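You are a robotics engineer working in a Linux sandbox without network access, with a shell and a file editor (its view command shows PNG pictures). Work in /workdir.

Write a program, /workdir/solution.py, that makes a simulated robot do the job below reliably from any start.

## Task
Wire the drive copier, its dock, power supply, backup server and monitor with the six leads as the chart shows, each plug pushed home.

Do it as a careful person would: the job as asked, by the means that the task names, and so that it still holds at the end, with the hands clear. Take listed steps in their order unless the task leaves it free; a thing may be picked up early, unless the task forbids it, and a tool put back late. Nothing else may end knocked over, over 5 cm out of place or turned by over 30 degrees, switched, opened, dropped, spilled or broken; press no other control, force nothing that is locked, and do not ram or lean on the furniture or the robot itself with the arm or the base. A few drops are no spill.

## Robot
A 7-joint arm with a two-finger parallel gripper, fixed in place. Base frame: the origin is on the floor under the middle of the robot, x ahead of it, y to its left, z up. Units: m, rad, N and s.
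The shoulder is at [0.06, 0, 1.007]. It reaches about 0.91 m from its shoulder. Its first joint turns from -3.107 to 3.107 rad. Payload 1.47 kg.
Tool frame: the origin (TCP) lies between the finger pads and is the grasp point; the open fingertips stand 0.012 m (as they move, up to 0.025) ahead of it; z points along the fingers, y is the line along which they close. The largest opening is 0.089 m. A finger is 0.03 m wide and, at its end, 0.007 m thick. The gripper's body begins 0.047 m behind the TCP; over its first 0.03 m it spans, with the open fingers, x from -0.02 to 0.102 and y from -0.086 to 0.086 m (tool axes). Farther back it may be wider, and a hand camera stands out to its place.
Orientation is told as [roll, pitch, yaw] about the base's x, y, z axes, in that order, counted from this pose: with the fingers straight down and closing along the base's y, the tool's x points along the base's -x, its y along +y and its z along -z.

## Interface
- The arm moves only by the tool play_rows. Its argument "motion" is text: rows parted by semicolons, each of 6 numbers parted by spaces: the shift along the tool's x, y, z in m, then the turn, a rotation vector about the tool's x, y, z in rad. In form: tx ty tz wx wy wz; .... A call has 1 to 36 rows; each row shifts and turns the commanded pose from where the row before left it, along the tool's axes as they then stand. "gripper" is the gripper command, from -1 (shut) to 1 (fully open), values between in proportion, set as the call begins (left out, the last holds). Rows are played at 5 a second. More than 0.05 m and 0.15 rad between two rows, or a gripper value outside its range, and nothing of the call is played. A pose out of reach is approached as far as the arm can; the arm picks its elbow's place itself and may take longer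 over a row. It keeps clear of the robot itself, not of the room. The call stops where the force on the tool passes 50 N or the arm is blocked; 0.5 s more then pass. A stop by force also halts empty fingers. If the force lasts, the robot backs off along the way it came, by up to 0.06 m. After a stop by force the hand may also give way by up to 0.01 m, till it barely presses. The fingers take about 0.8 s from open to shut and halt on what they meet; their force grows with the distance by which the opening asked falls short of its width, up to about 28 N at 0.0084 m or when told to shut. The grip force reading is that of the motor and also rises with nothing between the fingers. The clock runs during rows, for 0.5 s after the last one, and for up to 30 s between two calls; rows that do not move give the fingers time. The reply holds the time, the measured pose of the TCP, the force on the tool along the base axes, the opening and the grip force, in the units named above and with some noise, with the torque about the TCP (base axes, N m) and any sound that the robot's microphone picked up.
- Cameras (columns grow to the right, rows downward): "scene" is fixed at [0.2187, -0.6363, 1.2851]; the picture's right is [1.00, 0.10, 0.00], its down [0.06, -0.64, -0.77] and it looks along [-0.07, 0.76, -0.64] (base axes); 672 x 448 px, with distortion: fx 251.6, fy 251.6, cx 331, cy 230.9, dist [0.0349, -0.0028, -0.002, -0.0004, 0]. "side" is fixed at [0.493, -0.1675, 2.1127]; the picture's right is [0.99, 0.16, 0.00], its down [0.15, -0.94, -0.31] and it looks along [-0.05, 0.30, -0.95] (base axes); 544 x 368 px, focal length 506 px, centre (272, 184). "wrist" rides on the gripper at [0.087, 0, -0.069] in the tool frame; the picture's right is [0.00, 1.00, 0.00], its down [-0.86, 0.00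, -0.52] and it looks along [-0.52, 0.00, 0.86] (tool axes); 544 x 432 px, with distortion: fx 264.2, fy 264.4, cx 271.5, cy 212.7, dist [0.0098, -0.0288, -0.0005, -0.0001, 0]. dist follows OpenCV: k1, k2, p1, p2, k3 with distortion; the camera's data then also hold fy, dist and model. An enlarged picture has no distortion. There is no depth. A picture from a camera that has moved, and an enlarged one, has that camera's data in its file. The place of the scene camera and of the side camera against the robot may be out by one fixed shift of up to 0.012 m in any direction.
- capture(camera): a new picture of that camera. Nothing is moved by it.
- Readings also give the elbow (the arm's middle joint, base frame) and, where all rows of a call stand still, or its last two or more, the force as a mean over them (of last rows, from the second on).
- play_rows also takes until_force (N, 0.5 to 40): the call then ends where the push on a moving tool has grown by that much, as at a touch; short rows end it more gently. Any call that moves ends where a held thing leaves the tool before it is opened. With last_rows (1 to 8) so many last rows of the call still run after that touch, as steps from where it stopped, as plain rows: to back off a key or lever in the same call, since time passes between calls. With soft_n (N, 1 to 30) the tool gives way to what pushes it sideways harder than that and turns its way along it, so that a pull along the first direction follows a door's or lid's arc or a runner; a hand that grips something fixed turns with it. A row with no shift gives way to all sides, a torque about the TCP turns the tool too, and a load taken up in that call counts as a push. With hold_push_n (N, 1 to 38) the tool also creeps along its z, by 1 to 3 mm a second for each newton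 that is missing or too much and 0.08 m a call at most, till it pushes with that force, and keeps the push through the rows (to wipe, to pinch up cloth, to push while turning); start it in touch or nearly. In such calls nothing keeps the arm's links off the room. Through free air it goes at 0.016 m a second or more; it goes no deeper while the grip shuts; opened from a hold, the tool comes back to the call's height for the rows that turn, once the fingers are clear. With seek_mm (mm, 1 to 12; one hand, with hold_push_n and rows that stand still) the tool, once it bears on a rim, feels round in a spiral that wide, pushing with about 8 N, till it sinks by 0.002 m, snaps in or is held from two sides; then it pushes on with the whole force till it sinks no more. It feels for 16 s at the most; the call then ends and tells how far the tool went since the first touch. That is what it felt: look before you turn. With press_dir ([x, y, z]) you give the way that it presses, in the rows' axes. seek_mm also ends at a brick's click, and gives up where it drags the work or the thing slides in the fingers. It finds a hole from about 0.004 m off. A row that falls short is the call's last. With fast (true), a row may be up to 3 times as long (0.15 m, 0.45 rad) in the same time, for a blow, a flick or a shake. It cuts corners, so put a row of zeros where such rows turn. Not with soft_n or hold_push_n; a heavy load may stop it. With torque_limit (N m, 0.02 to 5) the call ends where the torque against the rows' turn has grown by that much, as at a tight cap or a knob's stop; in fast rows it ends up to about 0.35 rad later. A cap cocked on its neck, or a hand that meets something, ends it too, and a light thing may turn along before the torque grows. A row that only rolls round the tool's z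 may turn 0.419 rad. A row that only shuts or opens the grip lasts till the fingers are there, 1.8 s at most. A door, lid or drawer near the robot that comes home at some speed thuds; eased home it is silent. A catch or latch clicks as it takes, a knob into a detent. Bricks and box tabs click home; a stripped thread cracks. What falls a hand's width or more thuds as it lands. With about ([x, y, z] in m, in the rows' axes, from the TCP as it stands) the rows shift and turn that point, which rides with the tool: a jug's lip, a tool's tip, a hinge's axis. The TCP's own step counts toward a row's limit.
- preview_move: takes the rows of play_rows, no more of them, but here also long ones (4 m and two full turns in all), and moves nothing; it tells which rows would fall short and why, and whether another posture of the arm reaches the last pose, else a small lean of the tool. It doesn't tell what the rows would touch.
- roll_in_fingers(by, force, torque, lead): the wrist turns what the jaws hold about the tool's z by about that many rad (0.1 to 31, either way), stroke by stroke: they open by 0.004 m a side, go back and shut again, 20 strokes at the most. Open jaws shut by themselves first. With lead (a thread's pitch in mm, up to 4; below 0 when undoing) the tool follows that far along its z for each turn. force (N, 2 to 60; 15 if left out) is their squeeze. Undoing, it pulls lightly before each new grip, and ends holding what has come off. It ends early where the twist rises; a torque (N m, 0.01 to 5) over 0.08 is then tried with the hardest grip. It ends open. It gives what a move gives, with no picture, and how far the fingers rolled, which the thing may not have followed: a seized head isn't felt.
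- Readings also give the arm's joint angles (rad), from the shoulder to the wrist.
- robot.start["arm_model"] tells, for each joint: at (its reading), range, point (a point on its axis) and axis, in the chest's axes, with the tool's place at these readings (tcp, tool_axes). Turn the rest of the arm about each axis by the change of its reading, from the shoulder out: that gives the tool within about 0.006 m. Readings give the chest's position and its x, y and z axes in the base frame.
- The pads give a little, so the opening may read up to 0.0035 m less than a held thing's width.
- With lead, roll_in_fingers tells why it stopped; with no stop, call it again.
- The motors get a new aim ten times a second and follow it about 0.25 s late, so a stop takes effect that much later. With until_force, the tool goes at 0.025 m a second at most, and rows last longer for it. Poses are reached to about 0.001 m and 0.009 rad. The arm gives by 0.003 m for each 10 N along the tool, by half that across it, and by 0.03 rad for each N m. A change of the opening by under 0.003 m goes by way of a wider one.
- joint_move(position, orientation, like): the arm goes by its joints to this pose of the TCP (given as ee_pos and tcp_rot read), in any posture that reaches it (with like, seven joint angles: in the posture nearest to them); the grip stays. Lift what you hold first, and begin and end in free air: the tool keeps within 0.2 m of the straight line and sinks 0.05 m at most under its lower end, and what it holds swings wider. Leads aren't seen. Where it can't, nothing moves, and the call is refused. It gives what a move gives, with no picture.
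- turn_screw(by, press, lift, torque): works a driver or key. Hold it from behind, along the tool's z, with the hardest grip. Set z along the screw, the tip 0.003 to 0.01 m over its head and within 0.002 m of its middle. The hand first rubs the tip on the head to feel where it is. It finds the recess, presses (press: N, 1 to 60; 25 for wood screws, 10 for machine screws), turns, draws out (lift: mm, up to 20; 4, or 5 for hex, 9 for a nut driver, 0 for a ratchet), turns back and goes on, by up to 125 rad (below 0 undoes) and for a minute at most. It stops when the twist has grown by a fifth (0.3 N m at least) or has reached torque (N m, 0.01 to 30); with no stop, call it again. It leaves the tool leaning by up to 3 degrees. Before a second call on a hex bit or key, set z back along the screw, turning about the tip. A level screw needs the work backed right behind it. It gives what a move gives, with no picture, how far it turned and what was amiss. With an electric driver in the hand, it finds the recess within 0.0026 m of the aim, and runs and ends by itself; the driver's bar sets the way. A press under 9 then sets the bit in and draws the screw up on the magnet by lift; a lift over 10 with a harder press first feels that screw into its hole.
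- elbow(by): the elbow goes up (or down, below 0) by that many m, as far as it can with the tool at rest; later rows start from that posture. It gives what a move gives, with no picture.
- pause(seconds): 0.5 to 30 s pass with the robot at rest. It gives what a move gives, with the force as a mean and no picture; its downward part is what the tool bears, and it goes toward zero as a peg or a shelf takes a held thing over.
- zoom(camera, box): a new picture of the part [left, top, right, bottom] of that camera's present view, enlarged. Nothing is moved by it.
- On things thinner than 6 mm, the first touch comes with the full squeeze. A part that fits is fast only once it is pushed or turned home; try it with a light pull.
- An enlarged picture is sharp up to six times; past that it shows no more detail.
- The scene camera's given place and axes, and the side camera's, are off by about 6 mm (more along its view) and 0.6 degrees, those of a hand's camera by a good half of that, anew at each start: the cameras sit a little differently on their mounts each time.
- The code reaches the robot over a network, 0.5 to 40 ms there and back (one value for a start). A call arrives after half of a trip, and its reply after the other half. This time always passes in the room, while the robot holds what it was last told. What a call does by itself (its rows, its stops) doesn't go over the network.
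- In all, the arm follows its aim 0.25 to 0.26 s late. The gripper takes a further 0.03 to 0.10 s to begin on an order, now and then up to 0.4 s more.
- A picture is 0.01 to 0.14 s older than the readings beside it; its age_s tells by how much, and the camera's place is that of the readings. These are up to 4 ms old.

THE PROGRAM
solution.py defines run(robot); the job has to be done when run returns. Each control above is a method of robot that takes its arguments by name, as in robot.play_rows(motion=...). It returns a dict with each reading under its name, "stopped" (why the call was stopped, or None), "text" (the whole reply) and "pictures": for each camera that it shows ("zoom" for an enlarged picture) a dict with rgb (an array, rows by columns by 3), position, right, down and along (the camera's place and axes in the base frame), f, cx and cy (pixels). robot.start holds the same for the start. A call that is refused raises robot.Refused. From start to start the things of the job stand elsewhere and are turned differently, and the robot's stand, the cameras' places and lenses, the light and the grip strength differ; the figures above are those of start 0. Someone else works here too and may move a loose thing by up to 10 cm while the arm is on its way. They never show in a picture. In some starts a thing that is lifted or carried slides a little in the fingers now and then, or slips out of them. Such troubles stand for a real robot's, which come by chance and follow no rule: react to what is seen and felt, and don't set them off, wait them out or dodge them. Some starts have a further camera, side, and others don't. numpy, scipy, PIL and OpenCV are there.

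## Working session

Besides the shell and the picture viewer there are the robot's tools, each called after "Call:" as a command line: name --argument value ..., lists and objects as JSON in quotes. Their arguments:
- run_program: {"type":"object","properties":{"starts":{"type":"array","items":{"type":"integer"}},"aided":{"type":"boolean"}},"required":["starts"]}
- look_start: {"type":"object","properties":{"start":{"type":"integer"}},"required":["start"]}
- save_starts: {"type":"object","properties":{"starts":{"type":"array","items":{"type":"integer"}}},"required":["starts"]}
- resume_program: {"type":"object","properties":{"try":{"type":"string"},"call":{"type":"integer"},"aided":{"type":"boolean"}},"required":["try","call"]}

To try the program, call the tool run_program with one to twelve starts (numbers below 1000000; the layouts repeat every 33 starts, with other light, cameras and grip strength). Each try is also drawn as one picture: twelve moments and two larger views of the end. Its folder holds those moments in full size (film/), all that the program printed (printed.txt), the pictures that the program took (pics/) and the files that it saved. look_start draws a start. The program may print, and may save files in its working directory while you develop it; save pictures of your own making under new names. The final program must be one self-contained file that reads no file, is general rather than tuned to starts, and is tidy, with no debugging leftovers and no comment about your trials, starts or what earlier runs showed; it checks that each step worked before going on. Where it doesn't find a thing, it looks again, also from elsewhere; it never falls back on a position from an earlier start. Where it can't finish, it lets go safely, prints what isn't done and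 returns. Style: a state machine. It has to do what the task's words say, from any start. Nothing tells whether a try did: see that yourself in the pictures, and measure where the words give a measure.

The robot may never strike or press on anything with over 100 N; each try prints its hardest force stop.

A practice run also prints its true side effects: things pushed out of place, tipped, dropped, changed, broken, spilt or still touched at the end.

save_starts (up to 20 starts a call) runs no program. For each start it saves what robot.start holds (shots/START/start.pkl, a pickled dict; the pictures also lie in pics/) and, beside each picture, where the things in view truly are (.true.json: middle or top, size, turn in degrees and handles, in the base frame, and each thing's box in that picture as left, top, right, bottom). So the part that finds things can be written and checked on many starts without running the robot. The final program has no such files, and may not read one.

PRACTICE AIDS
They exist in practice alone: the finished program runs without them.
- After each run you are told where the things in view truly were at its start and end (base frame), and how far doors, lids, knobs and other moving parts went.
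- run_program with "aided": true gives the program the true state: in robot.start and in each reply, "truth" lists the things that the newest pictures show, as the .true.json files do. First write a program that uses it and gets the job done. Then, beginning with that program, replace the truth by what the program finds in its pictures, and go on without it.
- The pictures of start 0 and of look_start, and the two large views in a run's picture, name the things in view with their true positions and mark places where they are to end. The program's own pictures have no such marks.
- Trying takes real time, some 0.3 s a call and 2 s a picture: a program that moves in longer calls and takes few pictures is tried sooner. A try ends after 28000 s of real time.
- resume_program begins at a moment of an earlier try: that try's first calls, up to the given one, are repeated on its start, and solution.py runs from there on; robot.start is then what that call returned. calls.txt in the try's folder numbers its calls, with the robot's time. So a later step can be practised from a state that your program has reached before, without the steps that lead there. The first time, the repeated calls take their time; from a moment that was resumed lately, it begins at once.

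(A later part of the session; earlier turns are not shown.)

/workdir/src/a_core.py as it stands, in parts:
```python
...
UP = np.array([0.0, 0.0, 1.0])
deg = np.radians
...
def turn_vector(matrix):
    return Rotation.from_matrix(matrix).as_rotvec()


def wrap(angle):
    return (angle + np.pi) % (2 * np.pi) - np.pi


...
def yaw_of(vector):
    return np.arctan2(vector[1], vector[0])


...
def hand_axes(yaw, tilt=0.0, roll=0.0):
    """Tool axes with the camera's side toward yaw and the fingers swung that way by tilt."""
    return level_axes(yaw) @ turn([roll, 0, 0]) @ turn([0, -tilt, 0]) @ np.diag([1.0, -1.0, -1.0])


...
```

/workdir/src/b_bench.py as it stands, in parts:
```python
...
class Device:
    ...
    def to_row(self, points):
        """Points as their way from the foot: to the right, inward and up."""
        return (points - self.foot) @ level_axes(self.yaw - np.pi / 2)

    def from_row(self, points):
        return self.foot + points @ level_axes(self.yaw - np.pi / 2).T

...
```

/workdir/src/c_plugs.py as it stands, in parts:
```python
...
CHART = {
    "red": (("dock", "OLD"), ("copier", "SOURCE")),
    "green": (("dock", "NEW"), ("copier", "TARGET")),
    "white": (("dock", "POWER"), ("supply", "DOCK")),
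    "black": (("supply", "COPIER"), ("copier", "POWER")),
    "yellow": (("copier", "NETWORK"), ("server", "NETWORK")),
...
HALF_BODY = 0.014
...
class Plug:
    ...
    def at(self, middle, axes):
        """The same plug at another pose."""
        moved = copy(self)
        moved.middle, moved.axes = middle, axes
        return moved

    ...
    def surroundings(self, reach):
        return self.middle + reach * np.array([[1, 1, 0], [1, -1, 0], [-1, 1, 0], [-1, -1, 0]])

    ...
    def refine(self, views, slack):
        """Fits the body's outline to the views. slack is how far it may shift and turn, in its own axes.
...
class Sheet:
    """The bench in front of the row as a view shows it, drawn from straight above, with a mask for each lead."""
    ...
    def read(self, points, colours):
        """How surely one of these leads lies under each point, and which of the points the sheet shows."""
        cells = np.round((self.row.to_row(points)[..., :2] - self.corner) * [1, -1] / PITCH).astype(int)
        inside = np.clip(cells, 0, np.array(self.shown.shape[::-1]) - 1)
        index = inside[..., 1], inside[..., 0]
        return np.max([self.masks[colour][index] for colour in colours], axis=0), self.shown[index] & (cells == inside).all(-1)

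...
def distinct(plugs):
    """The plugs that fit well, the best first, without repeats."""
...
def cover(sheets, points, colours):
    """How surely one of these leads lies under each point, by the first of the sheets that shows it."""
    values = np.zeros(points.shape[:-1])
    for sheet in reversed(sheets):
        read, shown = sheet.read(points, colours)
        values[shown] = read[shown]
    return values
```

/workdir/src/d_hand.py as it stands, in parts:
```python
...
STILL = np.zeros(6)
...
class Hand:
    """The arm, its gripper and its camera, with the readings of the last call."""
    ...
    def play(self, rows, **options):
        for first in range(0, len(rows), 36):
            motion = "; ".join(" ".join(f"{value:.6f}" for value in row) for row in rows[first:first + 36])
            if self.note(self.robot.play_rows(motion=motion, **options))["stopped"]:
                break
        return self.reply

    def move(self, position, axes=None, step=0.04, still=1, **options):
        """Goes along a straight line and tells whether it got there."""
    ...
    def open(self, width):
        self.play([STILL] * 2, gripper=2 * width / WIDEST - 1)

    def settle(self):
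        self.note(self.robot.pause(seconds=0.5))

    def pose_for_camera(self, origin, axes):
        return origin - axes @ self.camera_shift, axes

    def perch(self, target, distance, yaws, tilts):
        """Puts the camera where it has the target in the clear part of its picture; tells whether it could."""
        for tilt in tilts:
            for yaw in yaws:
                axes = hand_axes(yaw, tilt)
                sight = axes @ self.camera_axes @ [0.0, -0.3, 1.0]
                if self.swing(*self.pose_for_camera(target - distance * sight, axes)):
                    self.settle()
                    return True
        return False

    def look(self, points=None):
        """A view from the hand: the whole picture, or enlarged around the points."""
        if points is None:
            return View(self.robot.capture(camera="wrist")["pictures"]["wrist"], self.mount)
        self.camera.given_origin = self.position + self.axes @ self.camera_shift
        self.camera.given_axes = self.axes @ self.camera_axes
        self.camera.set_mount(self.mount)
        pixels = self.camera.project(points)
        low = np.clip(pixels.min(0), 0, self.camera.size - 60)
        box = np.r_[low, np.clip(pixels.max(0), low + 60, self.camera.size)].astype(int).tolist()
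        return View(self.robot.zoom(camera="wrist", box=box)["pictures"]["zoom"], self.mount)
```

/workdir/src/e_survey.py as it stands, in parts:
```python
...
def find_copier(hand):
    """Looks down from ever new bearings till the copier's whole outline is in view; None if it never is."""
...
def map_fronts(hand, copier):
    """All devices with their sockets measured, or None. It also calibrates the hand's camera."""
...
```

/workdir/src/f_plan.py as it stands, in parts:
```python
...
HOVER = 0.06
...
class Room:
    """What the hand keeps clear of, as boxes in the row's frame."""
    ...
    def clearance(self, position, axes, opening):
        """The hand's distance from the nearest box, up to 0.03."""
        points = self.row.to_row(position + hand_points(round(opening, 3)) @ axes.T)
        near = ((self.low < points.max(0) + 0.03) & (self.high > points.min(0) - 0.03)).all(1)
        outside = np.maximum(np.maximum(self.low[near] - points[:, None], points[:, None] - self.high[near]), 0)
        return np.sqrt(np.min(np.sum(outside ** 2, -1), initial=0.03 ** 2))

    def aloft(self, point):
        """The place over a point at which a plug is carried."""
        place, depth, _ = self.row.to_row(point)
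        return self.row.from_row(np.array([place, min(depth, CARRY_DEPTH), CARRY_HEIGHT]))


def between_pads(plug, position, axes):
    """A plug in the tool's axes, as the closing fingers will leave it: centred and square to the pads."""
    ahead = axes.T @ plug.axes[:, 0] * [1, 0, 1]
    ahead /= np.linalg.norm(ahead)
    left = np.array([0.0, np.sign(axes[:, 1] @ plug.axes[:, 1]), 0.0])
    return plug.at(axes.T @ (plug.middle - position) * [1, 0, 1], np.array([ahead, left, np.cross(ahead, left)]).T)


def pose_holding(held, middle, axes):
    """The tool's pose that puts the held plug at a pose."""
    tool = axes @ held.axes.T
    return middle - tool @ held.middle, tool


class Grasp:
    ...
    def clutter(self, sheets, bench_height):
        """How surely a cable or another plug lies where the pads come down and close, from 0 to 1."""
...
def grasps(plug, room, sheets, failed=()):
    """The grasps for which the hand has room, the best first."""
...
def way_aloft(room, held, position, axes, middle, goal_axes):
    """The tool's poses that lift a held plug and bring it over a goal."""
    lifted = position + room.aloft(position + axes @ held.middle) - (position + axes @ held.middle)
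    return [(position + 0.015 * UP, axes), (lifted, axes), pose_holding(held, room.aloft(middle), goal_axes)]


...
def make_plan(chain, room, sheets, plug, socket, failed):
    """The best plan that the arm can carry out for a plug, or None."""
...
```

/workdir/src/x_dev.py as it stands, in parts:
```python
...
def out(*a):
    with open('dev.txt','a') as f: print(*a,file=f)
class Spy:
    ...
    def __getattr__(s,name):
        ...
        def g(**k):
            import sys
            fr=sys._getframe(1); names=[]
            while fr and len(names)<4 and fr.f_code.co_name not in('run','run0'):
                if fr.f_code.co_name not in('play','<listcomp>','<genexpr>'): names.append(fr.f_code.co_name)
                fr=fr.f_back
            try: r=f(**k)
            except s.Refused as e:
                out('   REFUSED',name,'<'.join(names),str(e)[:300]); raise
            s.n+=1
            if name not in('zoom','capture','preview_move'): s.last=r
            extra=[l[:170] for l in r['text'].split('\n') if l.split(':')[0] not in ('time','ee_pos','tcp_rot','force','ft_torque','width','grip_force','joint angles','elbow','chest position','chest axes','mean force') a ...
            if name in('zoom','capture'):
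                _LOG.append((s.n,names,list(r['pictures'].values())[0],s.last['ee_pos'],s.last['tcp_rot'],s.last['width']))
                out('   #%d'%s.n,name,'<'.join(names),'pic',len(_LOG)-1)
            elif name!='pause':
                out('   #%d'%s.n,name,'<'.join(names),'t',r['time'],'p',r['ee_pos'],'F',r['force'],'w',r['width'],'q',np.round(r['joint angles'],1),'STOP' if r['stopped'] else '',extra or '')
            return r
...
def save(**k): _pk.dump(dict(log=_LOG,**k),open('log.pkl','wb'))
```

```bash
cd /workdir && cat > src/g_job.py <<'E'


# ---------------------------------------------------------------- the job

LYING = np.array([0.004, 0.004, 0.002, 0.06, 0.10, 0.15])
SLIDING = np.array([0.004, 0.0007, 0.004, 0.01, 0.12, 0.015])
MOST_TRIES = 9


class Job:
    """The state machine. Each state is a method that gives the next state, or None at the end."""

    def __init__(self, robot):
        self.hand = Hand(robot)
        self.devices, self.row, self.room = None, None, None
        self.seated, self.tries, self.failed = set(), Counter(), {colour: [] for colour in CHART}
        self.searches = 0
        self.sheets, self.loose = [], {}
        self.plug, self.port, self.plan, self.held, self.taken, self.pushes = None, None, None, None, None, 0

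    def socket(self, port):
        return self.devices[port[0]].socket(port[1])

    def free_ports(self, colour):
        return [port for port in CHART[colour] if port not in self.seated]

    def holds_plug(self):
        return abs(self.hand.width - self.plug.width) < 0.0014

    def plug_in_hand(self, held):
        return held.at(self.hand.position + self.hand.axes @ held.middle, self.hand.axes @ held.axes)

    def measure_in_hand(self, held):
        """The held plug in the tool's axes, as the hand's camera sees it."""
        hand, plug = self.hand, self.plug_in_hand(held)
        plug.refine([hand.look(plug.surroundings(0.024))], SLIDING)
        return between_pads(plug, hand.position, hand.axes)

    def let_go(self):
        hand = self.hand
        hand.open(max(hand.width, self.plug.width) + 0.008)
        hand.move(hand.position + 0.07 * UP, step=0.015, still=0)

    def find_row(self):
        self.searches += 1
        copier = find_copier(self.hand)
        self.devices = None if copier is None else map_fronts(self.hand, copier)
        if self.devices is None:
            return self.find_row if self.searches < 3 else self.report
        self.row = self.devices["copier"]
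        return self.survey

    def survey(self):
        """Looks over the whole bench for the loose plugs."""
        hand, row, self.sheets = self.hand, self.row, []
        self.room = Room(row, [row.to_row(self.socket(port))[0] for port in self.seated])
        for place in sorted((-0.27, 0.24), key=lambda place: abs(place - row.to_row(hand.position)[0])):
            if hand.perch(row.from_row(np.array([place, -0.15, 0])), 0.38, [row.yaw], deg([15, 25, 0, 35, 45])):
                for side in (-1, 1):
                    box = np.array(list(product((place, place + side * 0.28), (-0.31, 0.02), [0])))
                    self.sheets.append(Sheet(hand.look(row.from_row(box)), row))
        self.loose = {colour: distinct([plug for sheet in self.sheets for plug in sheet.plugs(colour)])[:len(self.free_ports(colour))]
                      for colour in CHART if self.free_ports(colour)}
        return self.choose if self.loose else self.report

    def pairings(self, colour):
        """The lead's loose plugs with their sockets, such that its loop won't cross itself."""
        plugs, ports = self.loose[colour], self.free_ports(colour)
        if len(plugs) == 2:
            left = plugs[0].axes[:, 1] + plugs[1].axes[:, 1]
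            return list(zip(sorted(plugs, key=lambda plug: -plug.middle @ left), ports))
        return [(plug, min(ports, key=lambda port: np.linalg.norm(self.socket(port) - plug.middle))) for plug in plugs]

    def urgency(self, plug, port):
        """Lower for a plug that lies free, that later cables would hem in, or whose lead is begun."""
        others = [colour for colour in CHART if colour != plug.colour]
        top = plug.middle + np.arange(-0.012, 0.024, 0.002)[:, None] * plug.axes[:, 0]
        options = grasps(plug, self.room, self.sheets)
        hindrance = options[0].clutter(self.sheets, self.row.foot[2]) if options else 2.0
        lane = [self.row.to_row(other.middle) - self.row.to_row(self.socket(port))
                for plugs in self.loose.values() for other in plugs if other is not plug]
        return (4 * hindrance + 2 * np.sort(cover(self.sheets, top, others))[-2]
                + 3 * sum(abs(across) < 0.06 and depth > -0.11 for across, depth, _ in lane)
                + 0.5 * sum(abs(across) < 0.05 for across, _, _ in lane)
                + 15 * max(-self.row.to_row(plug.middle)[1], 0.06).clip(0, 0.13)
                - 1.5 * (len(self.free_ports(plug.colour)) == 1) + 0.7 * len(self.failed[plug.colour]))

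    def choose(self):
        pairs = [pair for colour in self.loose for pair in self.pairings(colour) if self.tries[pair[1]] < MOST_TRIES]
        if not pairs:
            return self.report
        laid_down = [pair for pair in pairs if self.plan is not None and self.plan.place is not None
                     and pair[0].colour == self.plug.colour and np.linalg.norm(pair[0].middle - self.plan.place.middle) < 0.03]
        self.plug, self.port = (laid_down[0][0], self.port) if laid_down else min(pairs, key=lambda pair: self.urgency(*pair))
        self.plan = None
        self.tries[self.port] += 1
        return self.inspect

    def inspect(self):
        """Measures the chosen plug from above and from aslant, and plans how to take it."""
        hand, plug, views = self.hand, self.plug, []
        yaws = [plug.yaw, self.row.yaw, yaw_of(plug.middle - hand.chain.shoulder)]
        for distance, tilts in ((0.21, deg([12, 22, 0])), (0.26, deg([45, 53, 36]))):
            if hand.perch(plug.middle, distance, yaws, tilts, lambda *pose: self.room.clearance(*pose, hand.width) > 0.02):
                views.append(hand.look(plug.surroundings(0.04)))
        sheets = [Sheet(view, self.row) for view in views]
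        found = [other for other in distinct([other for sheet in sheets for other in sheet.plugs(plug.colour)])
                 if np.linalg.norm(other.middle - plug.middle) < 0.02]
        if not found:
            return self.survey
        self.plug = found[0]
        self.plug.refine(views, LYING)
        self.plan = make_plan(hand.chain, self.room, sheets[:1] + self.sheets, self.plug, self.socket(self.port),
                              self.failed[plug.colour])
        if self.plan is None:
            self.failed[plug.colour].append(plug.middle)
            return self.survey
        return self.grasp

    def grasp(self):
        hand, grasp = self.hand, self.plan.grasp
        hand.open(grasp.opening)
        if not hand.swing(grasp.position + HOVER * UP, grasp.axes, [self.plan.joints]):
            return self.give_up_grasp
        hand.move(grasp.position + 0.025 * UP, grasp.axes, step=0.015, still=2)
        hand.move(grasp.position, grasp.axes, step=0.003, until_force=3)
        if hand.position[2] - grasp.position[2] > 0.005:
            return self.give_up_grasp
        if hand.reply["stopped"]:
            hand.move(hand.position + 0.001 * UP)
        hand.play([STILL] * 5, gripper=-1)
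        if not self.holds_plug() and (self.plan.place is None or hand.width < 0.008):
            return self.give_up_grasp
        self.held = between_pads(self.plug, hand.position, hand.axes)
        self.taken = self.measure_in_hand(self.held) if self.plan.place is None else None
        return self.carry

    def give_up_grasp(self):
        self.failed[self.plug.colour].append(self.plan.grasp.position)
        self.plan = None
        self.let_go()
        return self.survey

    def goes(self, poses):
        """Carries the plug through the poses; stops where the lead tugs or the plug is lost."""
        for position, axes in poses:
            if not self.hand.move(position, axes, step=0.02, until_force=8) or self.hand.width < 0.006:
                return False
        return True

    def carry(self):
        hand, place = self.hand, self.plan.place
        middle, axes = (self.socket(self.port), self.plan.socket_axes) if place is None else (place.middle, place.axes)
        if not self.goes(way_aloft(self.room, self.held, hand.position, hand.axes, middle, axes)):
            return self.put_back
        self.pushes = 0
        return self.align if place is None else self.lay_down

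    def lay_down(self):
        hand, place = self.hand, self.plan.place
        self.goes([pose_holding(self.held, place.middle + 0.015 * UP, place.axes)])
        hand.move(*pose_holding(self.held, place.middle + 0.0005 * UP, place.axes), step=0.003, until_force=3)
        self.let_go()
        return self.survey

    def put_back(self):
        """Sets a plug that can't go on down where it is, away from the devices."""
        hand = self.hand
        if hand.width > 0.006:
            plug = self.plug_in_hand(self.held)
            over = self.room.aloft(plug.middle) - 0.02 * self.row.inward
            hand.move(hand.position + (over - plug.middle) * [1, 1, 0], step=0.01, until_force=8)
            hand.move(hand.position + (self.row.foot[2] + plug.height / 2 - plug.middle[2]) * UP, step=0.004, until_force=3)
        return self.give_up_grasp

    def pose_before_socket(self, gap):
        axes = self.plan.socket_axes
        return pose_holding(self.held, self.socket(self.port) - gap * self.row.inward - (HALF_BODY + self.plug.tip) * axes[:, 0], axes)

    def align(self):
        """Brings the plug before its socket and makes up for any slide in the fingers."""
        if not self.goes([self.pose_before_socket(0.022)]):
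            return self.put_back
        self.hand.settle()
        seen = self.measure_in_hand(self.taken)
        slide, swing = seen.middle - self.taken.middle, seen.axes @ self.taken.axes.T
        if np.linalg.norm(slide) > 0.002 or np.linalg.norm(turn_vector(swing)) > deg(7):
            self.held, self.taken = self.held.at(self.held.middle + slide, swing @ self.held.axes), seen
        return self.push

    def push(self):
        hand = self.hand
        self.pushes += 1
        if not self.goes([self.pose_before_socket(0.003)]):
            return self.put_back
        reply = hand.play([STILL] * 3, hold_push_n=14, seek_mm=5, press_dir=(hand.axes.T @ self.row.inward).tolist())
        if "snap" in reply["text"]:
            return self.release
        hand.move(hand.position - 0.02 * self.row.inward, step=0.004)
        return self.align if self.pushes < 2 and self.holds_plug() else self.put_back

    def release(self):
        hand = self.hand
        self.seated.add(self.port)
        self.failed[self.plug.colour] = []
        hand.open(self.plug.width + 0.008)
        hand.move(hand.position + 0.06 * UP - 0.04 * self.row.inward, step=0.015, still=0)
        return self.survey

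    def report(self):
        for colour, ports in CHART.items():
            for device, label in ports:
                if (device, label) not in self.seated:
                    print(f"Not done: the {colour} lead is not in the {device}'s {label} socket.")
        return None


def run(robot):
    state = Job(robot).find_row
    while state is not None:
        state = state()
E
python3 - <<'E'
s=open('/workdir/src/d_hand.py').read()
a=s.index('    def perch('); b=s.index('    def look(')
s=s[:a]+'''    def perch(self, target, distance, yaws, tilts, has_room=lambda position, axes: True):
        """Puts the camera where it has the target in the clear part of its picture; tells whether it could."""
        for tilt, yaw in product(tilts, yaws):
            axes = hand_axes(yaw, tilt)
            pose = self.pose_for_camera(target - distance * axes @ self.camera_axes @ [0.0, -0.3, 1.0], axes)
            if has_room(*pose) and self.swing(*pose):
                self.settle()
                return True
        return False

'''+s[b:]
open('/workdir/src/d_hand.py','w').write(s)
s=open('/workdir/src/a_core.py').read()
open('/workdir/src/a_core.py','w').write("from collections import Counter\n"+s)
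s=open('/workdir/src/g_job.py').read()
s=s.replace("15 * max(-self.row.to_row(plug.middle)[1], 0.06).clip(0, 0.13)","15 * np.clip(-self.row.to_row(plug.middle)[1], 0.06, 0.13)")
open('/workdir/src/g_job.py','w').write(s)
E
cat > src/x_job.py <<'E'
def _f(a,k=1e3,d=1): return '('+' '.join('%.*f'%(d,v*k) for v in np.ravel(a))+')'
def _pl(job,p):
    return '%s %s yaw %.0f pitch %.0f roll %.0f fit %.2f'%(p.colour,_f(job.row.to_row(p.middle)),np.degrees(wrap(p.yaw-job.row.yaw)),np.degrees(np.arcsin(p.axes[2,0])),np.degrees(np.arcsin(p.axes[2,1])),p.fit)
_mih=Job.measure_in_hand
def _m(self,held):
    r=_mih(self,held); h=self.held
    out('  = inhand vs held: d',_f(h.axes.T@(r.middle-h.middle)),'pitch %.1f'%-np.degrees(turn_vector(h.axes.T@r.axes)[1]),'fit %.2f'%r.fit); return r
Job.measure_in_hand=_m
def _truth(job,robot):
    T=getattr(robot,'truth',None)
    if not T: return ''
    T=[t for t in T if t['name']==job.plug.colour+' plug']
    if not T: return ''
    t=min(T,key=lambda t:np.linalg.norm(np.array(t['centre'])-job.plug.middle))
    return ' TRUE %s tilt %s'%(_f(job.row.to_row(np.array(t['centre']))),t.get('tilt'))
def run(robot):
    robot=Spy(robot); job=Job(robot); state=job.find_row; marks=[]; t0=_tm.time(); story=''
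    try:
        while state is not None:
            name=state.__name__; out('STATE',name,'#%d'%robot.n,'pic',len(_LOG),'real %.0f'%(_tm.time()-t0)); marks.append((name,len(_LOG),robot.n))
            state=state(); nxt=state and state.__name__
            if name=='survey': out('  = loose',' | '.join('%s%s%.0f/%.2f'%(p.colour[0],_f(job.row.to_row(p.middle)[:2],1e3,0),np.degrees(wrap(p.yaw-job.row.yaw)),p.fit) for ps in job.loose.values() for p in ps))
            if name=='choose' and nxt=='inspect': out('  = chose',_pl(job,job.plug),job.port); story+=' '+job.plug.colour[0]
            if name=='inspect':
                if nxt=='grasp':
                    g=job.plan.grasp; out('  = plug',_pl(job,job.plug),_truth(job,robot)); out('  = plan tilt %.0f roll %.0f flip %d open %.3f cost %.1f'%(np.degrees(g.tilt),np.degrees(np.arcsin(g.axes[2,1])),g.axes[:,1]@g.plug.axes[:,1]>0,g.opening,g.cost),'direct' if job.plan.place is None else 'via '+_pl(job,job.plan.place))
                else: story+='?'; out('  = no plug or no plan',_pl(job,job.plug))
            if name=='push' or name=='align':
                p=job.plug_in_hand(job.held); out('  = nose',_f(job.row.to_row(p.middle+HALF_BODY*p.axes[:,0])-job.row.to_row(job.socket(job.port))))
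            story+={'lay_down':'L','release':'+','give_up_grasp':'x','put_back':'B','push':'p','pull_cable':'C'}.get(name,'')
    except Exception:
        out(_tb.format_exc()); story+=' CRASH'
    out('STORY',len(job.seated),story); print(len(job.seated),story)
    for l in _LOG: l[2]['rgb']=cv2.imencode('.jpg',l[2]['rgb'],[1,95])[1]
    save(foot=job.row and job.row.foot,yaw=job.row and job.row.yaw,mount=job.hand.mount,marks=marks)
E
python3 - <<'E'
s=open('/workdir/src/x_dev.py').read()
s=s.replace("            s.n+=1\n","            s.n+=1\n            if 'truth' in r: s.truth=r['truth']\n").replace("list(r['pictures'].values())[0],","dict(list(r['pictures'].values())[0]),").replace("s.n=0;","s.n=0; s.truth=None;")
open('/workdir/src/x_dev.py','w').write(s)
E
cat > mk.sh <<'E'
#!/bin/bash
cd /workdir
cat src/a_core.py src/b_bench.py src/c_plugs.py src/d_hand.py src/e_survey.py src/f_plan.py src/g_job.py > final.py
if [ "$1" = final ]; then cp final.py solution.py; else cat final.py src/x_dev.py src/x_job.py > solution.py; fi
python3 -c "import solution" && wc -l solution.py
E
chmod +x mk.sh; ./mk.sh
```

```text
1264 solution.py
```

Call:
run_program --starts '[1,38]' --aided true

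```text
start 1: the program ran to its end; ended at 1303 s after 888 calls; force stops 0; side effects: none; picture: runs/018_start1/film.png
truly, at the start (base frame, m): red lead middle [0.438, -0.129, 0.742]; red plug middle [0.42, 0.033, 0.745], turned -9.0 degrees; red plug middle [0.472, 0.025, 0.745], turned -9.0 degrees; green lead middle [0.36, 0.045, 0.742]; green plug middle [0.338, 0.206, 0.745], turned -2.0 degrees; green plug middle [0.39, 0.204, 0.745], turned -2.0 degrees; white lead middle [0.414, -0.361, 0.743]; white plug middle [0.395, -0.261, 0.746], turned -4.0 degrees; white plug middle [0.447, -0.264, 0.746], turned -4.0 degrees; black lead middle [0.32, -0.274, 0.743]; black plug middle [0.337, -0.173, 0.746], turned -24.0 degrees; black plug middle [0.384, -0.194, 0.746], turned -24.0 degrees; yellow lead middle [0.477, -0.597, 0.744]; yellow plug middle [0.41, -0.502, 0.746], turned 26.0 degrees; yellow plug middle [0.457, -0.479, 0.746], turned 26.0 degrees; purple lead middle [0.374, -0.533, 0.743]
truly, at the end (base frame, m): red lead middle [0.405, -0.005, 0.754]; red plug middle [0.513, 0.155, 0.774], turned -90.0 degrees; red plug middle [0.513, 0.023, 0.745], turned -25.0 degrees; green lead middle [0.41, -0.092, 0.767]; green plug middle [0.513, 0.105, 0.774], turned -89.0 degrees; green plug middle [0.513, -0.274, 0.774], turned -91.0 degrees; white lead middle [0.388, -0.112, 0.764]; white plug middle [0.246, -0.098, 0.746], turned 60.0 degrees; white plug middle [0.514, -0.033, 0.774], turned -90.0 degrees; black lead middle [0.419, -0.137, 0.762]; black plug middle [0.514, -0.087, 0.774], turned -90.0 degrees; black plug middle [0.512, -0.174, 0.774], turned -91.0 degrees; yellow lead middle [0.423, -0.425, 0.77];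 yellow plug middle [0.515, -0.484, 0.774], turned -92.0 degrees; yellow plug middle [0.516, -0.325, 0.774], turned -90.0 degrees; purple lead middle [0.399, -0.494, 0.756]
Not done: the red lead is not in the copier's SOURCE socket.
Not done: the white lead is not in the dock's POWER socket.
10  bp+ gp+ bp+ pp+ pp+ yL yx rp+ wp+ yx gp+ rx rx rx rx yx yx yx yx yL ypp+ yp+ r? r? w? w? r? w? r? w? r? w? w? w? w? w?

start 38: the program ran to its end; ended at 869 s after 522 calls; force stops 0; side effects: none; picture: runs/018_start38/film.png
truly, at the start (base frame, m): red lead middle [0.438, 0.399, 0.742]; red plug middle [0.296, 0.477, 0.745], turned 52.0 degrees; red plug middle [0.328, 0.518, 0.745], turned 52.0 degrees; green lead middle [0.279, 0.411, 0.742]; green plug middle [0.188, 0.542, 0.745], turned 29.0 degrees; green plug middle [0.233, 0.567, 0.745], turned 29.0 degrees; white lead middle [0.626, 0.185, 0.743]; white plug middle [0.558, 0.243, 0.746], turned 36.0 degrees; white plug middle [0.601, 0.273, 0.746], turned 36.0 degrees; black lead middle [0.523, 0.154, 0.743]; black plug middle [0.428, 0.194, 0.746], turned 53.0 degrees; black plug middle [0.46, 0.236, 0.746], turned 53.0 degrees; yellow lead middle [0.805, -0.021, 0.744]; yellow plug middle [0.738, 0.078, 0.747], turned 21.0 degrees; yellow plug middle [0.787, 0.097, 0.746], turned 20.0 degrees; purple lead middle [0.725, 0.019, 0.743]
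truly, at the end (base frame, m): red lead middle [0.414, 0.424, 0.767]; red plug middle [0.323, 0.613, 0.773], turned -45.0 degrees; red plug middle [0.593, 0.346, 0.774], turned -46.0 degrees; green lead middle [0.406, 0.395, 0.756]; green plug middle [0.36, 0.579, 0.774], turned -45.0 degrees; green plug middle [0.627, 0.311, 0.774], turned -50.0 degrees; white lead middle [0.399, 0.433, 0.762]; white plug middle [0.395, 0.543, 0.774], turned -45.0 degrees; white plug middle [0.457, 0.481, 0.774], turned -44.0 degrees; black lead middle [0.456, 0.346, 0.757]; black plug middle [0.496, 0.443, 0.774], turned -44.0 degrees; black plug middle [0.558, 0.381, 0.774], turned -45.0 degrees; yellow lead middle [0.662, 0.133, 0.758]; yellow plug middle [0.665, 0.276, 0.774], turned -45.0 degrees; yellow plug middle [0.778, 0.163, 0.774], turned -45.0 degrees; purple lead middle [0.7, 0.086, 0.756]
12  wp+ gp+ pp+ pp+ bp+ bp+ rp+ gp+ rL rp+ wp+ yL yp+ yp+
```

```bash
cd /workdir && grep -E "^  = (plug|plan|inhand|nose|no plug)" runs/018_start38/dev.txt | cut -c1-150 | head -90; grep STATE runs/018_start38/dev.txt | tail -1
```

```text
  = plug white (6.3 -59.6 6.2) yaw 80 pitch -0 roll -4 fit 0.93  TRUE (7.0 -60.5 5.8) tilt 90
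  = plan tilt 53 roll 0 flip 0 open 0.022 cost 1.2 direct
  = inhand vs held: d (0.5 0.0 -3.5) pitch 6.9 fit 0.93
  = inhand vs held: d (1.0 0.0 -4.0) pitch 9.3 fit 0.76
  = nose (-0.5 -32.0 -1.0)
  = nose (0.1 -0.2 0.3)
  = plug green (-461.8 -111.5 6.4) yaw 74 pitch -2 roll -0 fit 0.93  TRUE (-461.1 -112.5 4.8) tilt 90
  = plan tilt 45 roll 0 flip 0 open 0.027 cost 0.3 direct
  = inhand vs held: d (0.6 0.0 -2.7) pitch 4.9 fit 0.99
  = inhand vs held: d (1.0 0.0 -2.3) pitch 5.5 fit 0.95
  = nose (-1.2 -30.9 -0.1)
  = nose (-0.2 -1.3 0.1)
  = plug purple (147.1 -112.6 6.0) yaw 84 pitch -0 roll -1 fit 0.93 
  = plan tilt 38 roll 0 flip 0 open 0.031 cost 0.1 direct
  = inhand vs held: d (-0.0 0.0 -1.2) pitch 1.5 fit 1.00
  = inhand vs held: d (0.4 0.0 -1.0) pitch 1.6 fit 0.85
  = nose (1.1 -28.9 0.3)
  = nose (0.3 -0.6 -1.1)
  = plug purple (143.1 -164.7 6.5) yaw 86 pitch 0 roll -1 fit 0.93 
  = plan tilt 45 roll 0 flip 0 open 0.031 cost 0.2 direct
  = inhand vs held: d (0.2 0.0 -1.3) pitch 3.0 fit 0.91
  = inhand vs held: d (0.9 0.0 -1.8) pitch 4.0 fit 0.94
  = nose (-1.2 -32.4 -0.2)
  = nose (0.4 -0.5 0.6)
  = plug black (-59.6 -237.4 6.8) yaw 97 pitch -2 roll 1 fit 0.91  TRUE (-59.5 -238.6 5.8) tilt 90
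  = plan tilt 45 roll 0 flip 0 open 0.022 cost 0.0 direct
  = inhand vs held: d (0.3 0.0 -2.8) pitch -2.7 fit 0.72
  = inhand vs held: d (1.4 0.0 -4.1) pitch -3.8 fit 0.91
  = nose (-0.9 -30.7 0.6)
  = nose (0.6 -0.8 0.1)
  = plug black (-77.8 -169.4 6.4) yaw -24 pitch -3 roll 0 fit 0.89  TRUE (-77.2 -170.0 5.8) tilt 90
  = plan tilt 45 roll 0 flip 0 open 0.022 cost 0.9 direct
  = inhand vs held: d (0.4 0.0 -3.1) pitch 2.9 fit 0.76
  = inhand vs held: d (0.7 0.0 -3.7) pitch 5.4 fit 0.94
  = nose (-0.0 -31.7 -0.2)
  = nose (0.1 0.2 -0.3)
  = plug red (-359.7 -79.3 6.7) yaw 97 pitch -3 roll 0 fit 0.92  TRUE (-359.3 -80.1 4.8) tilt 90
  = plan tilt 45 roll 0 flip 0 open 0.027 cost 0.5 direct
  = inhand vs held: d (0.5 0.0 -2.8) pitch 3.8 fit 0.82
  = inhand vs held: d (1.5 0.0 -3.6) pitch 6.5 fit 0.99
  = nose (0.2 -31.4 -0.1)
  = nose (-0.1 -0.8 0.2)
  = plug green (-477.0 -160.9 5.9) yaw 76 pitch -2 roll -0 fit 0.93  TRUE (-476.0 -161.3 4.8) tilt 90
  = plan tilt 45 roll 0 flip 0 open 0.027 cost 0.1 direct
  = inhand vs held: d (0.1 0.0 -2.3) pitch 5.8 fit 0.97
  = inhand vs held: d (0.8 0.0 -2.8) pitch 6.7 fit 1.00
  = nose (-0.3 -29.4 -1.6)
  = nose (0.4 -0.0 -0.3)
  = plug red (-353.5 -130.9 6.2) yaw 97 pitch -2 roll -1 fit 0.87  TRUE (-352.9 -131.7 4.8) tilt 90
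  = plan tilt 45 roll 0 flip 1 open 0.027 cost 3.0 via red (-395.0 -115.0 5.5) yaw 90 pitch 0 roll 0 fit 0.87
  = plug red (-393.5 -113.3 6.3) yaw 90 pitch -2 roll -0 fit 0.93  TRUE (-393.2 -114.0 4.8) tilt 90
  = plan tilt 45 roll 0 flip 0 open 0.027 cost 0.0 direct
  = inhand vs held: d (0.4 0.0 -1.9) pitch 5.7 fit 0.85
  = inhand vs held: d (1.3 0.0 -2.9) pitch 6.6 fit 1.00
  = nose (-0.3 -32.0 2.6)
  = nose (0.3 -1.8 -0.8)
  = plug white (-167.4 -207.1 6.3) yaw 145 pitch 0 roll -1 fit 0.91  TRUE (-167.0 -207.5 5.8) tilt 90
  = plan tilt 45 roll 0 flip 0 open 0.018 cost 0.5 direct
  = inhand vs held: d (0.8 0.0 -4.0) pitch 3.2 fit 0.96
  = inhand vs held: d (1.6 0.0 -3.1) pitch 6.0 fit 0.85
  = nose (-1.1 -31.5 -1.3)
  = nose (0.4 -2.2 0.4)
  = plug yellow (245.2 -98.9 7.0) yaw 76 pitch -0 roll -2 fit 0.96  TRUE (243.9 -99.5 5.8) tilt 90
  = plan tilt 45 roll 0 flip 1 open 0.025 cost 2.3 via yellow (145.0 -175.0 6.5) yaw 30 pitch 0 roll 0 fit 0.96
  = plug yellow (140.1 -166.2 8.0) yaw 54 pitch -4 roll 1 fit 0.91  TRUE (139.2 -165.9 7.8) tilt 83
  = plan tilt 60 roll 0 flip 0 open 0.025 cost 0.7 direct
  = inhand vs held: d (-0.1 0.0 -0.8) pitch 3.0 fit 0.84
  = inhand vs held: d (0.6 0.0 -1.1) pitch 0.7 fit 0.91
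  = nose (-0.1 -34.5 -0.2)
  = nose (0.3 0.1 -0.0)
  = plug yellow (259.4 -27.3 7.3) yaw -3 pitch -2 roll 1 fit 0.95  TRUE (259.5 -26.0 5.8) tilt 90
  = plan tilt 45 roll 0 flip 0 open 0.025 cost 0.0 direct
  = inhand vs held: d (-0.1 0.0 -1.1) pitch -3.4 fit 0.91
  = inhand vs held: d (-0.1 0.0 -2.3) pitch 0.0 fit 0.89
  = nose (1.5 -35.9 0.9)
  = nose (0.1 0.2 0.3)
STATE report #522 pic 123 real 945
```

View /workdir/runs/018_start1/film.png

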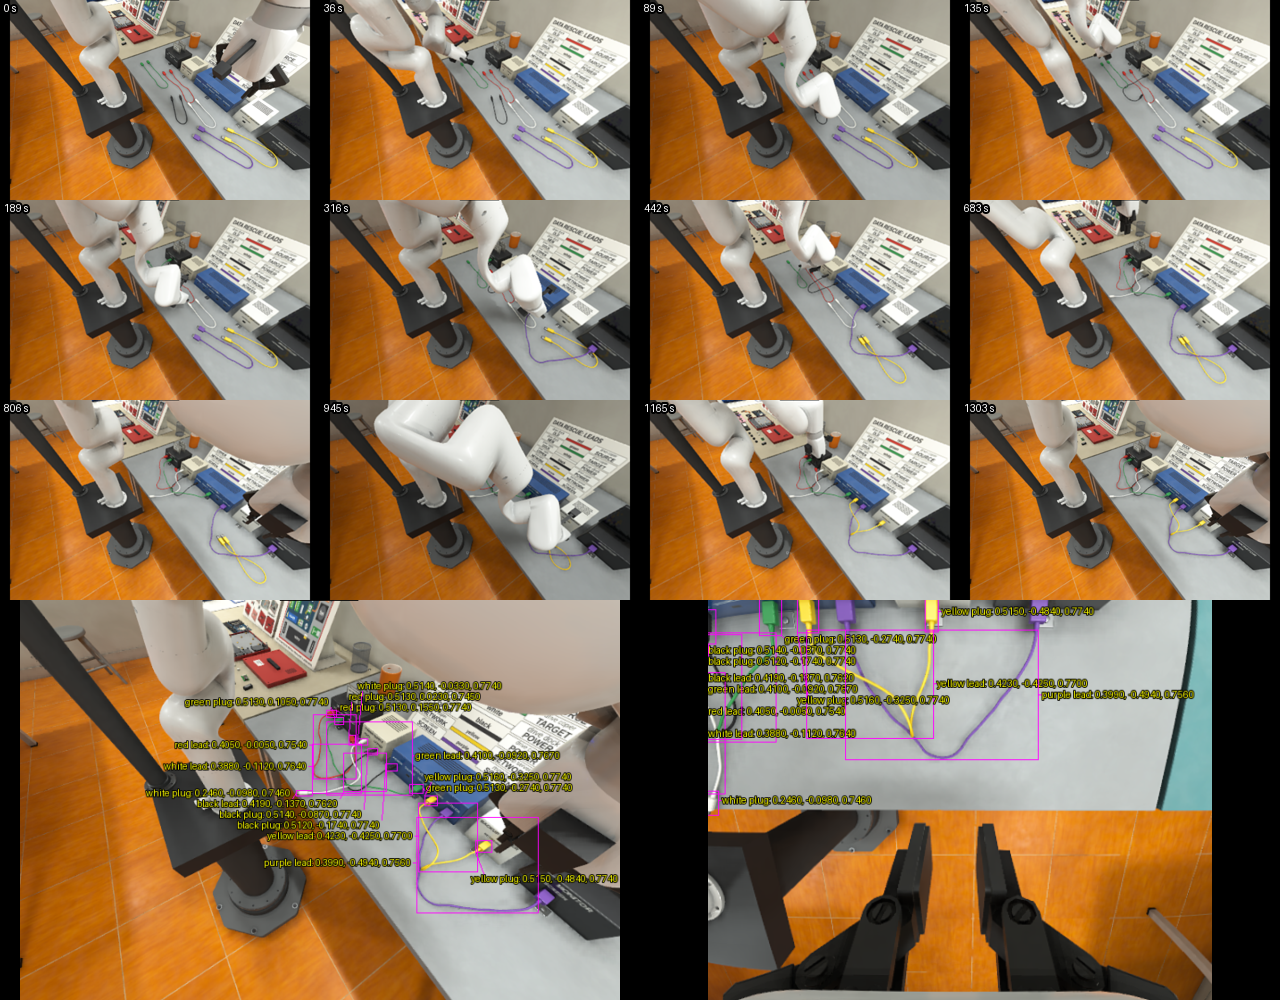

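```bash
cd /workdir && cat > s.py <<'E'
import sys,re,glob
# s.py RUN first last [v]: log of the picks first..last (0-based); v adds the calls
run=glob.glob('runs/'+sys.argv[1])[0]; a,b=int(sys.argv[2]),int(sys.argv[3]); v=sys.argv[4] if len(sys.argv)>4 else ''
k=-1; buf=[]; state=''
for l in open(run+'/dev.txt'):
    l=l.rstrip()
    if l.startswith('STATE'):
        state=l.split()[1]
        if state=='survey': k+=1
        if a<=k<=b and (v and state in v or v=='v'): print(l)
        continue
    if not a<=k<=b: continue
    if l.startswith('  = '): print(k,l[4:230])
    elif v and (state in v or v=='v') or 'STOP' in l or 'REFUSED' in l or not l.startswith('   #'):
        print(re.sub(r' q \[.*?\]','',l)[:260] if 'q' not in v else l[:300])
E
python3 s.py 018_start1 5 18 | grep -v "inhand\|nose\|STOP.*push" | cut -c1-250; grep -A3 "STATE grasp" runs/018_start1/dev.txt | grep -c REFUSED
```

```text
5 loose r(-300 -56)81/0.99 | r(-308 -107)81/0.97 | g(-479 -137)89/0.92 | w(-11 -81)87/0.86 | w(-15 -133)85/0.78 | y(229 -117)117/0.92 | y(205 -70)117/0.91
5 chose yellow (205.3 -69.9 6.0) yaw 117 pitch 0 roll -0 fit 0.91 ('server', 'NETWORK')
5 plug yellow (205.3 -69.8 7.0) yaw 116 pitch 0 roll -1 fit 0.86  TRUE (203.4 -70.1 5.8) tilt 90
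5 plan tilt 45 roll 0 flip 1 open 0.025 cost 2.3 via yellow (220.0 -160.0 6.5) yaw 30 pitch 0 roll 0 fit 0.86
   #229 play_rows move<lay_down t 379.5 p [0.3827, -0.487, 0.7699] F [1.0, 0.5, 0.2] w 0.0152 STOP
6 loose r(-300 -56)81/0.97 | r(-308 -107)81/0.96 | g(-479 -138)88/0.91 | w(-11 -81)86/0.85 | w(-14 -133)85/0.85 | y(220 -146)75/0.85 | y(226 -126)81/0.81
6 chose yellow (219.9 -145.9 6.0) yaw 75 pitch 0 roll -0 fit 0.85 ('server', 'NETWORK')
6 plug yellow (219.4 -145.8 8.1) yaw 75 pitch -5 roll -1 fit 0.90  TRUE (217.4 -145.1 6.8) tilt 86
6 plan tilt 30 roll 0 flip 0 open 0.021 cost 4.3 direct
   #251 play_rows move<grasp t 409.8 p [0.3775, -0.514, 0.7787] F [-0.3, 0.2, 1.4] w 0.0208 STOP
7 loose r(-300 -56)81/0.99 | r(-308 -107)80/0.97 | g(-479 -137)88/0.93 | w(-14 -133)86/0.84 | w(-11 -81)87/0.80 | y(219 -146)76/0.87 | y(225 -124)81/0.84
7 chose red (-308.2 -107.2 6.0) yaw 80 pitch -0 roll 0 fit 0.97 ('dock', 'OLD')
7 plug red (-309.0 -107.2 5.4) yaw 80 pitch -3 roll 1 fit 0.93  TRUE (-308.6 -106.9 4.8) tilt 90
7 plan tilt 45 roll 0 flip 0 open 0.027 cost 0.5 direct
   #281 play_rows push t 457.5 p [0.4963, 0.155, 0.7977] F [-1.0, 0.6, 1.4] w 0.0168 STOP ['the tool went since the first touch: [0.0074, 0.0, 0.0019]', 'heard: snap', 'stopped in row 3: it sank and bears again, or is held from two sides; the command
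8 loose r(-301 -54)88/0.99 | g(-479 -137)88/0.93 | w(-14 -133)86/0.86 | w(-11 -81)87/0.85 | y(220 -145)76/0.87 | y(225 -124)81/0.85
8 chose white (-11.2 -80.8 6.0) yaw 87 pitch -0 roll -0 fit 0.85 ('supply', 'DOCK')
8 plug white (-11.8 -81.1 5.8) yaw 86 pitch -1 roll 1 fit 0.88  TRUE (-11.6 -80.0 5.8) tilt 90
8 plan tilt 45 roll 0 flip 0 open 0.022 cost 0.8 direct
   #312 play_rows push t 514.6 p [0.4965, -0.033, 0.7964] F [-0.8, -0.2, 0.2] w 0.012 STOP ['the tool went since the first touch: [0.0076, 0.0002, 0.0017]', 'heard: snap', 'stopped in row 3: it sank and bears again, or is held from two sides; the com
   REFUSED joint_move joint_move<swing<perch<survey it found no way there; nothing moved
9 loose y(220 -145)76/0.87 | y(226 -124)81/0.86
9 chose yellow (225.6 -123.9 6.0) yaw 81 pitch -0 roll -0 fit 0.86 ('server', 'NETWORK')
9 plug yellow (224.7 -123.9 6.8) yaw 80 pitch -1 roll -3 fit 0.96  TRUE (222.4 -123.1 5.8) tilt 90
9 plan tilt 45 roll 0 flip 1 open 0.025 cost 8.3 via yellow (145.0 -175.0 6.5) yaw 0 pitch 0 roll 0 fit 0.96
   #331 play_rows move<grasp t 543.8 p [0.4055, -0.4853, 0.7813] F [0.0, -0.2, 0.8] w 0.0249 STOP
10 loose r(-301 -54)88/0.99 | g(-479 -137)89/0.92 | w(-240 -13)-0/0.70 | y(220 -145)77/0.87 | y(226 -124)82/0.83
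10 chose green (-479.3 -137.5 6.0) yaw 89 pitch -0 roll 0 fit 0.92 ('copier', 'TARGET')
10 plug green (-480.2 -137.4 5.9) yaw 88 pitch -3 roll 0 fit 0.93  TRUE (-479.6 -136.8 4.8) tilt 90
10 plan tilt 45 roll 0 flip 0 open 0.027 cost 0.0 direct
   #362 play_rows push t 613.2 p [0.4956, -0.2764, 0.798] F [-0.2, 0.8, -0.7] w 0.0168 STOP ['the tool went since the first touch: [0.0081, -0.0002, 0.0037]', 'heard: snap', 'stopped in row 3: it sank and bears again, or is held from two sides; the c
11 loose r(-301 -54)89/0.96 | w(-240 -13)-0/0.66 | y(220 -146)77/0.87 | y(225 -124)81/0.81
11 chose red (-301.3 -53.7 6.0) yaw 89 pitch 0 roll -0 fit 0.96 ('copier', 'SOURCE')
11 plug red (-302.3 -53.7 6.0) yaw 89 pitch -3 roll 0 fit 0.93  TRUE (-301.6 -52.9 4.8) tilt 90
11 plan tilt 30 roll 16 flip 0 open 0.027 cost 4.7 via red (-215.0 -115.0 5.5) yaw 0 pitch 0 roll 0 fit 0.93
12 loose r(-307 -40)75/0.97 | w(-239 -13)1/0.66 | y(220 -145)77/0.87 | y(226 -124)81/0.82
12 chose red (-306.8 -39.7 6.0) yaw 75 pitch 0 roll -0 fit 0.97 ('copier', 'SOURCE')
12 plug red (-307.9 -39.6 6.2) yaw 74 pitch -3 roll -0 fit 0.94  TRUE (-307.6 -38.9 4.8) tilt 90
12 plan tilt 45 roll 16 flip 0 open 0.027 cost 4.8 via red (-215.0 -115.0 5.5) yaw 0 pitch 0 roll 0 fit 0.94
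   #406 play_rows grasp t 676.6 p [0.4757, 0.0163, 0.7753] F [-0.3, -0.4, 0.0] w 0.0003 STOP ['stopped in row 5: the held thing left the tool; the commanded pose is now the measured one']
13 loose r(-305 -25)62/0.97 | w(-240 -13)1/0.67 | y(220 -145)77/0.87 | y(226 -124)81/0.84
13 chose red (-305.0 -25.4 6.0) yaw 62 pitch 0 roll -0 fit 0.97 ('copier', 'SOURCE')
13 plug red (-305.6 -25.0 6.0) yaw 62 pitch -3 roll 1 fit 0.94  TRUE (-305.6 -24.9 4.8) tilt 90
13 plan tilt 45 roll 16 flip 0 open 0.023 cost 5.7 via red (-230.0 -115.0 5.5) yaw 0 pitch 0 roll 0 fit 0.94
   #428 play_rows grasp t 707.4 p [0.4848, 0.0178, 0.7759] F [-1.0, 0.0, 0.3] w 0.0001 STOP ['stopped in row 3: the held thing left the tool; the commanded pose is now the measured one']
14 loose r(-301 -17)58/0.97 | w(-240 -13)-0/0.71 | y(220 -146)77/0.87 | y(226 -124)81/0.83
14 chose red (-300.7 -16.6 6.0) yaw 58 pitch 0 roll 0 fit 0.97 ('copier', 'SOURCE')
14 plug red (-301.3 -16.3 5.7) yaw 58 pitch -2 roll -0 fit 0.94  TRUE (-301.6 -15.9 4.8) tilt 90
14 plan tilt 45 roll 24 flip 0 open 0.027 cost 7.4 via red (-230.0 -115.0 5.5) yaw 0 pitch 0 roll 0 fit 0.94
15 loose r(-297 -15)65/0.95 | w(-239 -13)0/0.71 | y(220 -145)77/0.87 | y(226 -124)81/0.85
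15 chose yellow (225.5 -124.2 6.0) yaw 81 pitch -0 roll 0 fit 0.85 ('server', 'NETWORK')
15 plug yellow (225.0 -124.1 6.9) yaw 81 pitch -1 roll -4 fit 0.95  TRUE (223.4 -123.1 5.8) tilt 90
15 plan tilt 15 roll 0 flip 0 open 0.025 cost 8.8 via yellow (175.0 -115.0 6.5) yaw 0 pitch 0 roll 0 fit 0.95
   #474 play_rows move<grasp t 768.3 p [0.402, -0.5076, 0.7799] F [0.2, -0.7, 1.2] w 0.0247 STOP
16 loose r(-298 -15)65/0.92 | w(-240 -14)0/0.63 | y(219 -146)78/0.90 | y(226 -124)82/0.86
16 chose yellow (225.5 -124.1 6.0) yaw 82 pitch -0 roll -0 fit 0.86 ('server', 'NETWORK')
16 plug yellow (224.8 -124.2 6.6) yaw 81 pitch -0 roll -3 fit 0.95  TRUE (223.4 -123.1 5.8) tilt 90
16 plan tilt 15 roll 0 flip 1 open 0.025 cost 9.9 via yellow (175.0 -115.0 6.5) yaw 0 pitch 0 roll 0 fit 0.95
   #497 play_rows move<grasp t 800.3 p [0.4051, -0.4953, 0.781] F [-0.2, -0.3, 0.9] w 0.025 STOP
17 loose r(-298 -14)65/0.95 | w(-240 -13)-0/0.71 | y(219 -146)79/0.90 | y(226 -124)82/0.88
17 chose yellow (225.8 -124.2 6.0) yaw 82 pitch -0 roll -0 fit 0.88 ('server', 'NETWORK')
17 plug yellow (224.9 -124.0 6.4) yaw 81 pitch -1 roll -3 fit 0.95  TRUE (223.4 -123.1 5.8) tilt 90
17 plan tilt 45 roll 0 flip 1 open 0.025 cost 10.3 via yellow (145.0 -175.0 6.5) yaw 0 pitch 0 roll 0 fit 0.95
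   #520 play_rows move<grasp t 834.3 p [0.4069, -0.4813, 0.7814] F [-0.7, 0.1, 1.0] w 0.0247 STOP
18 loose r(-298 -14)65/0.93 | w(-240 -14)-0/0.70 | y(219 -146)78/0.89 | y(226 -124)81/0.86
18 chose yellow (225.5 -124.1 6.0) yaw 81 pitch -0 roll 0 fit 0.86 ('server', 'NETWORK')
18 plug yellow (225.0 -124.3 7.3) yaw 81 pitch -1 roll -3 fit 0.96  TRUE (223.4 -123.1 5.8) tilt 90
18 plan tilt 15 roll 0 flip 0 open 0.025 cost 10.5 via yellow (175.0 -115.0 6.5) yaw 0 pitch 0 roll 0 fit 0.96
   #542 play_rows move<grasp t 864.2 p [0.4006, -0.5112, 0.7785] F [0.0, 0.5, 0.8] w 0.0251 STOP
0
```

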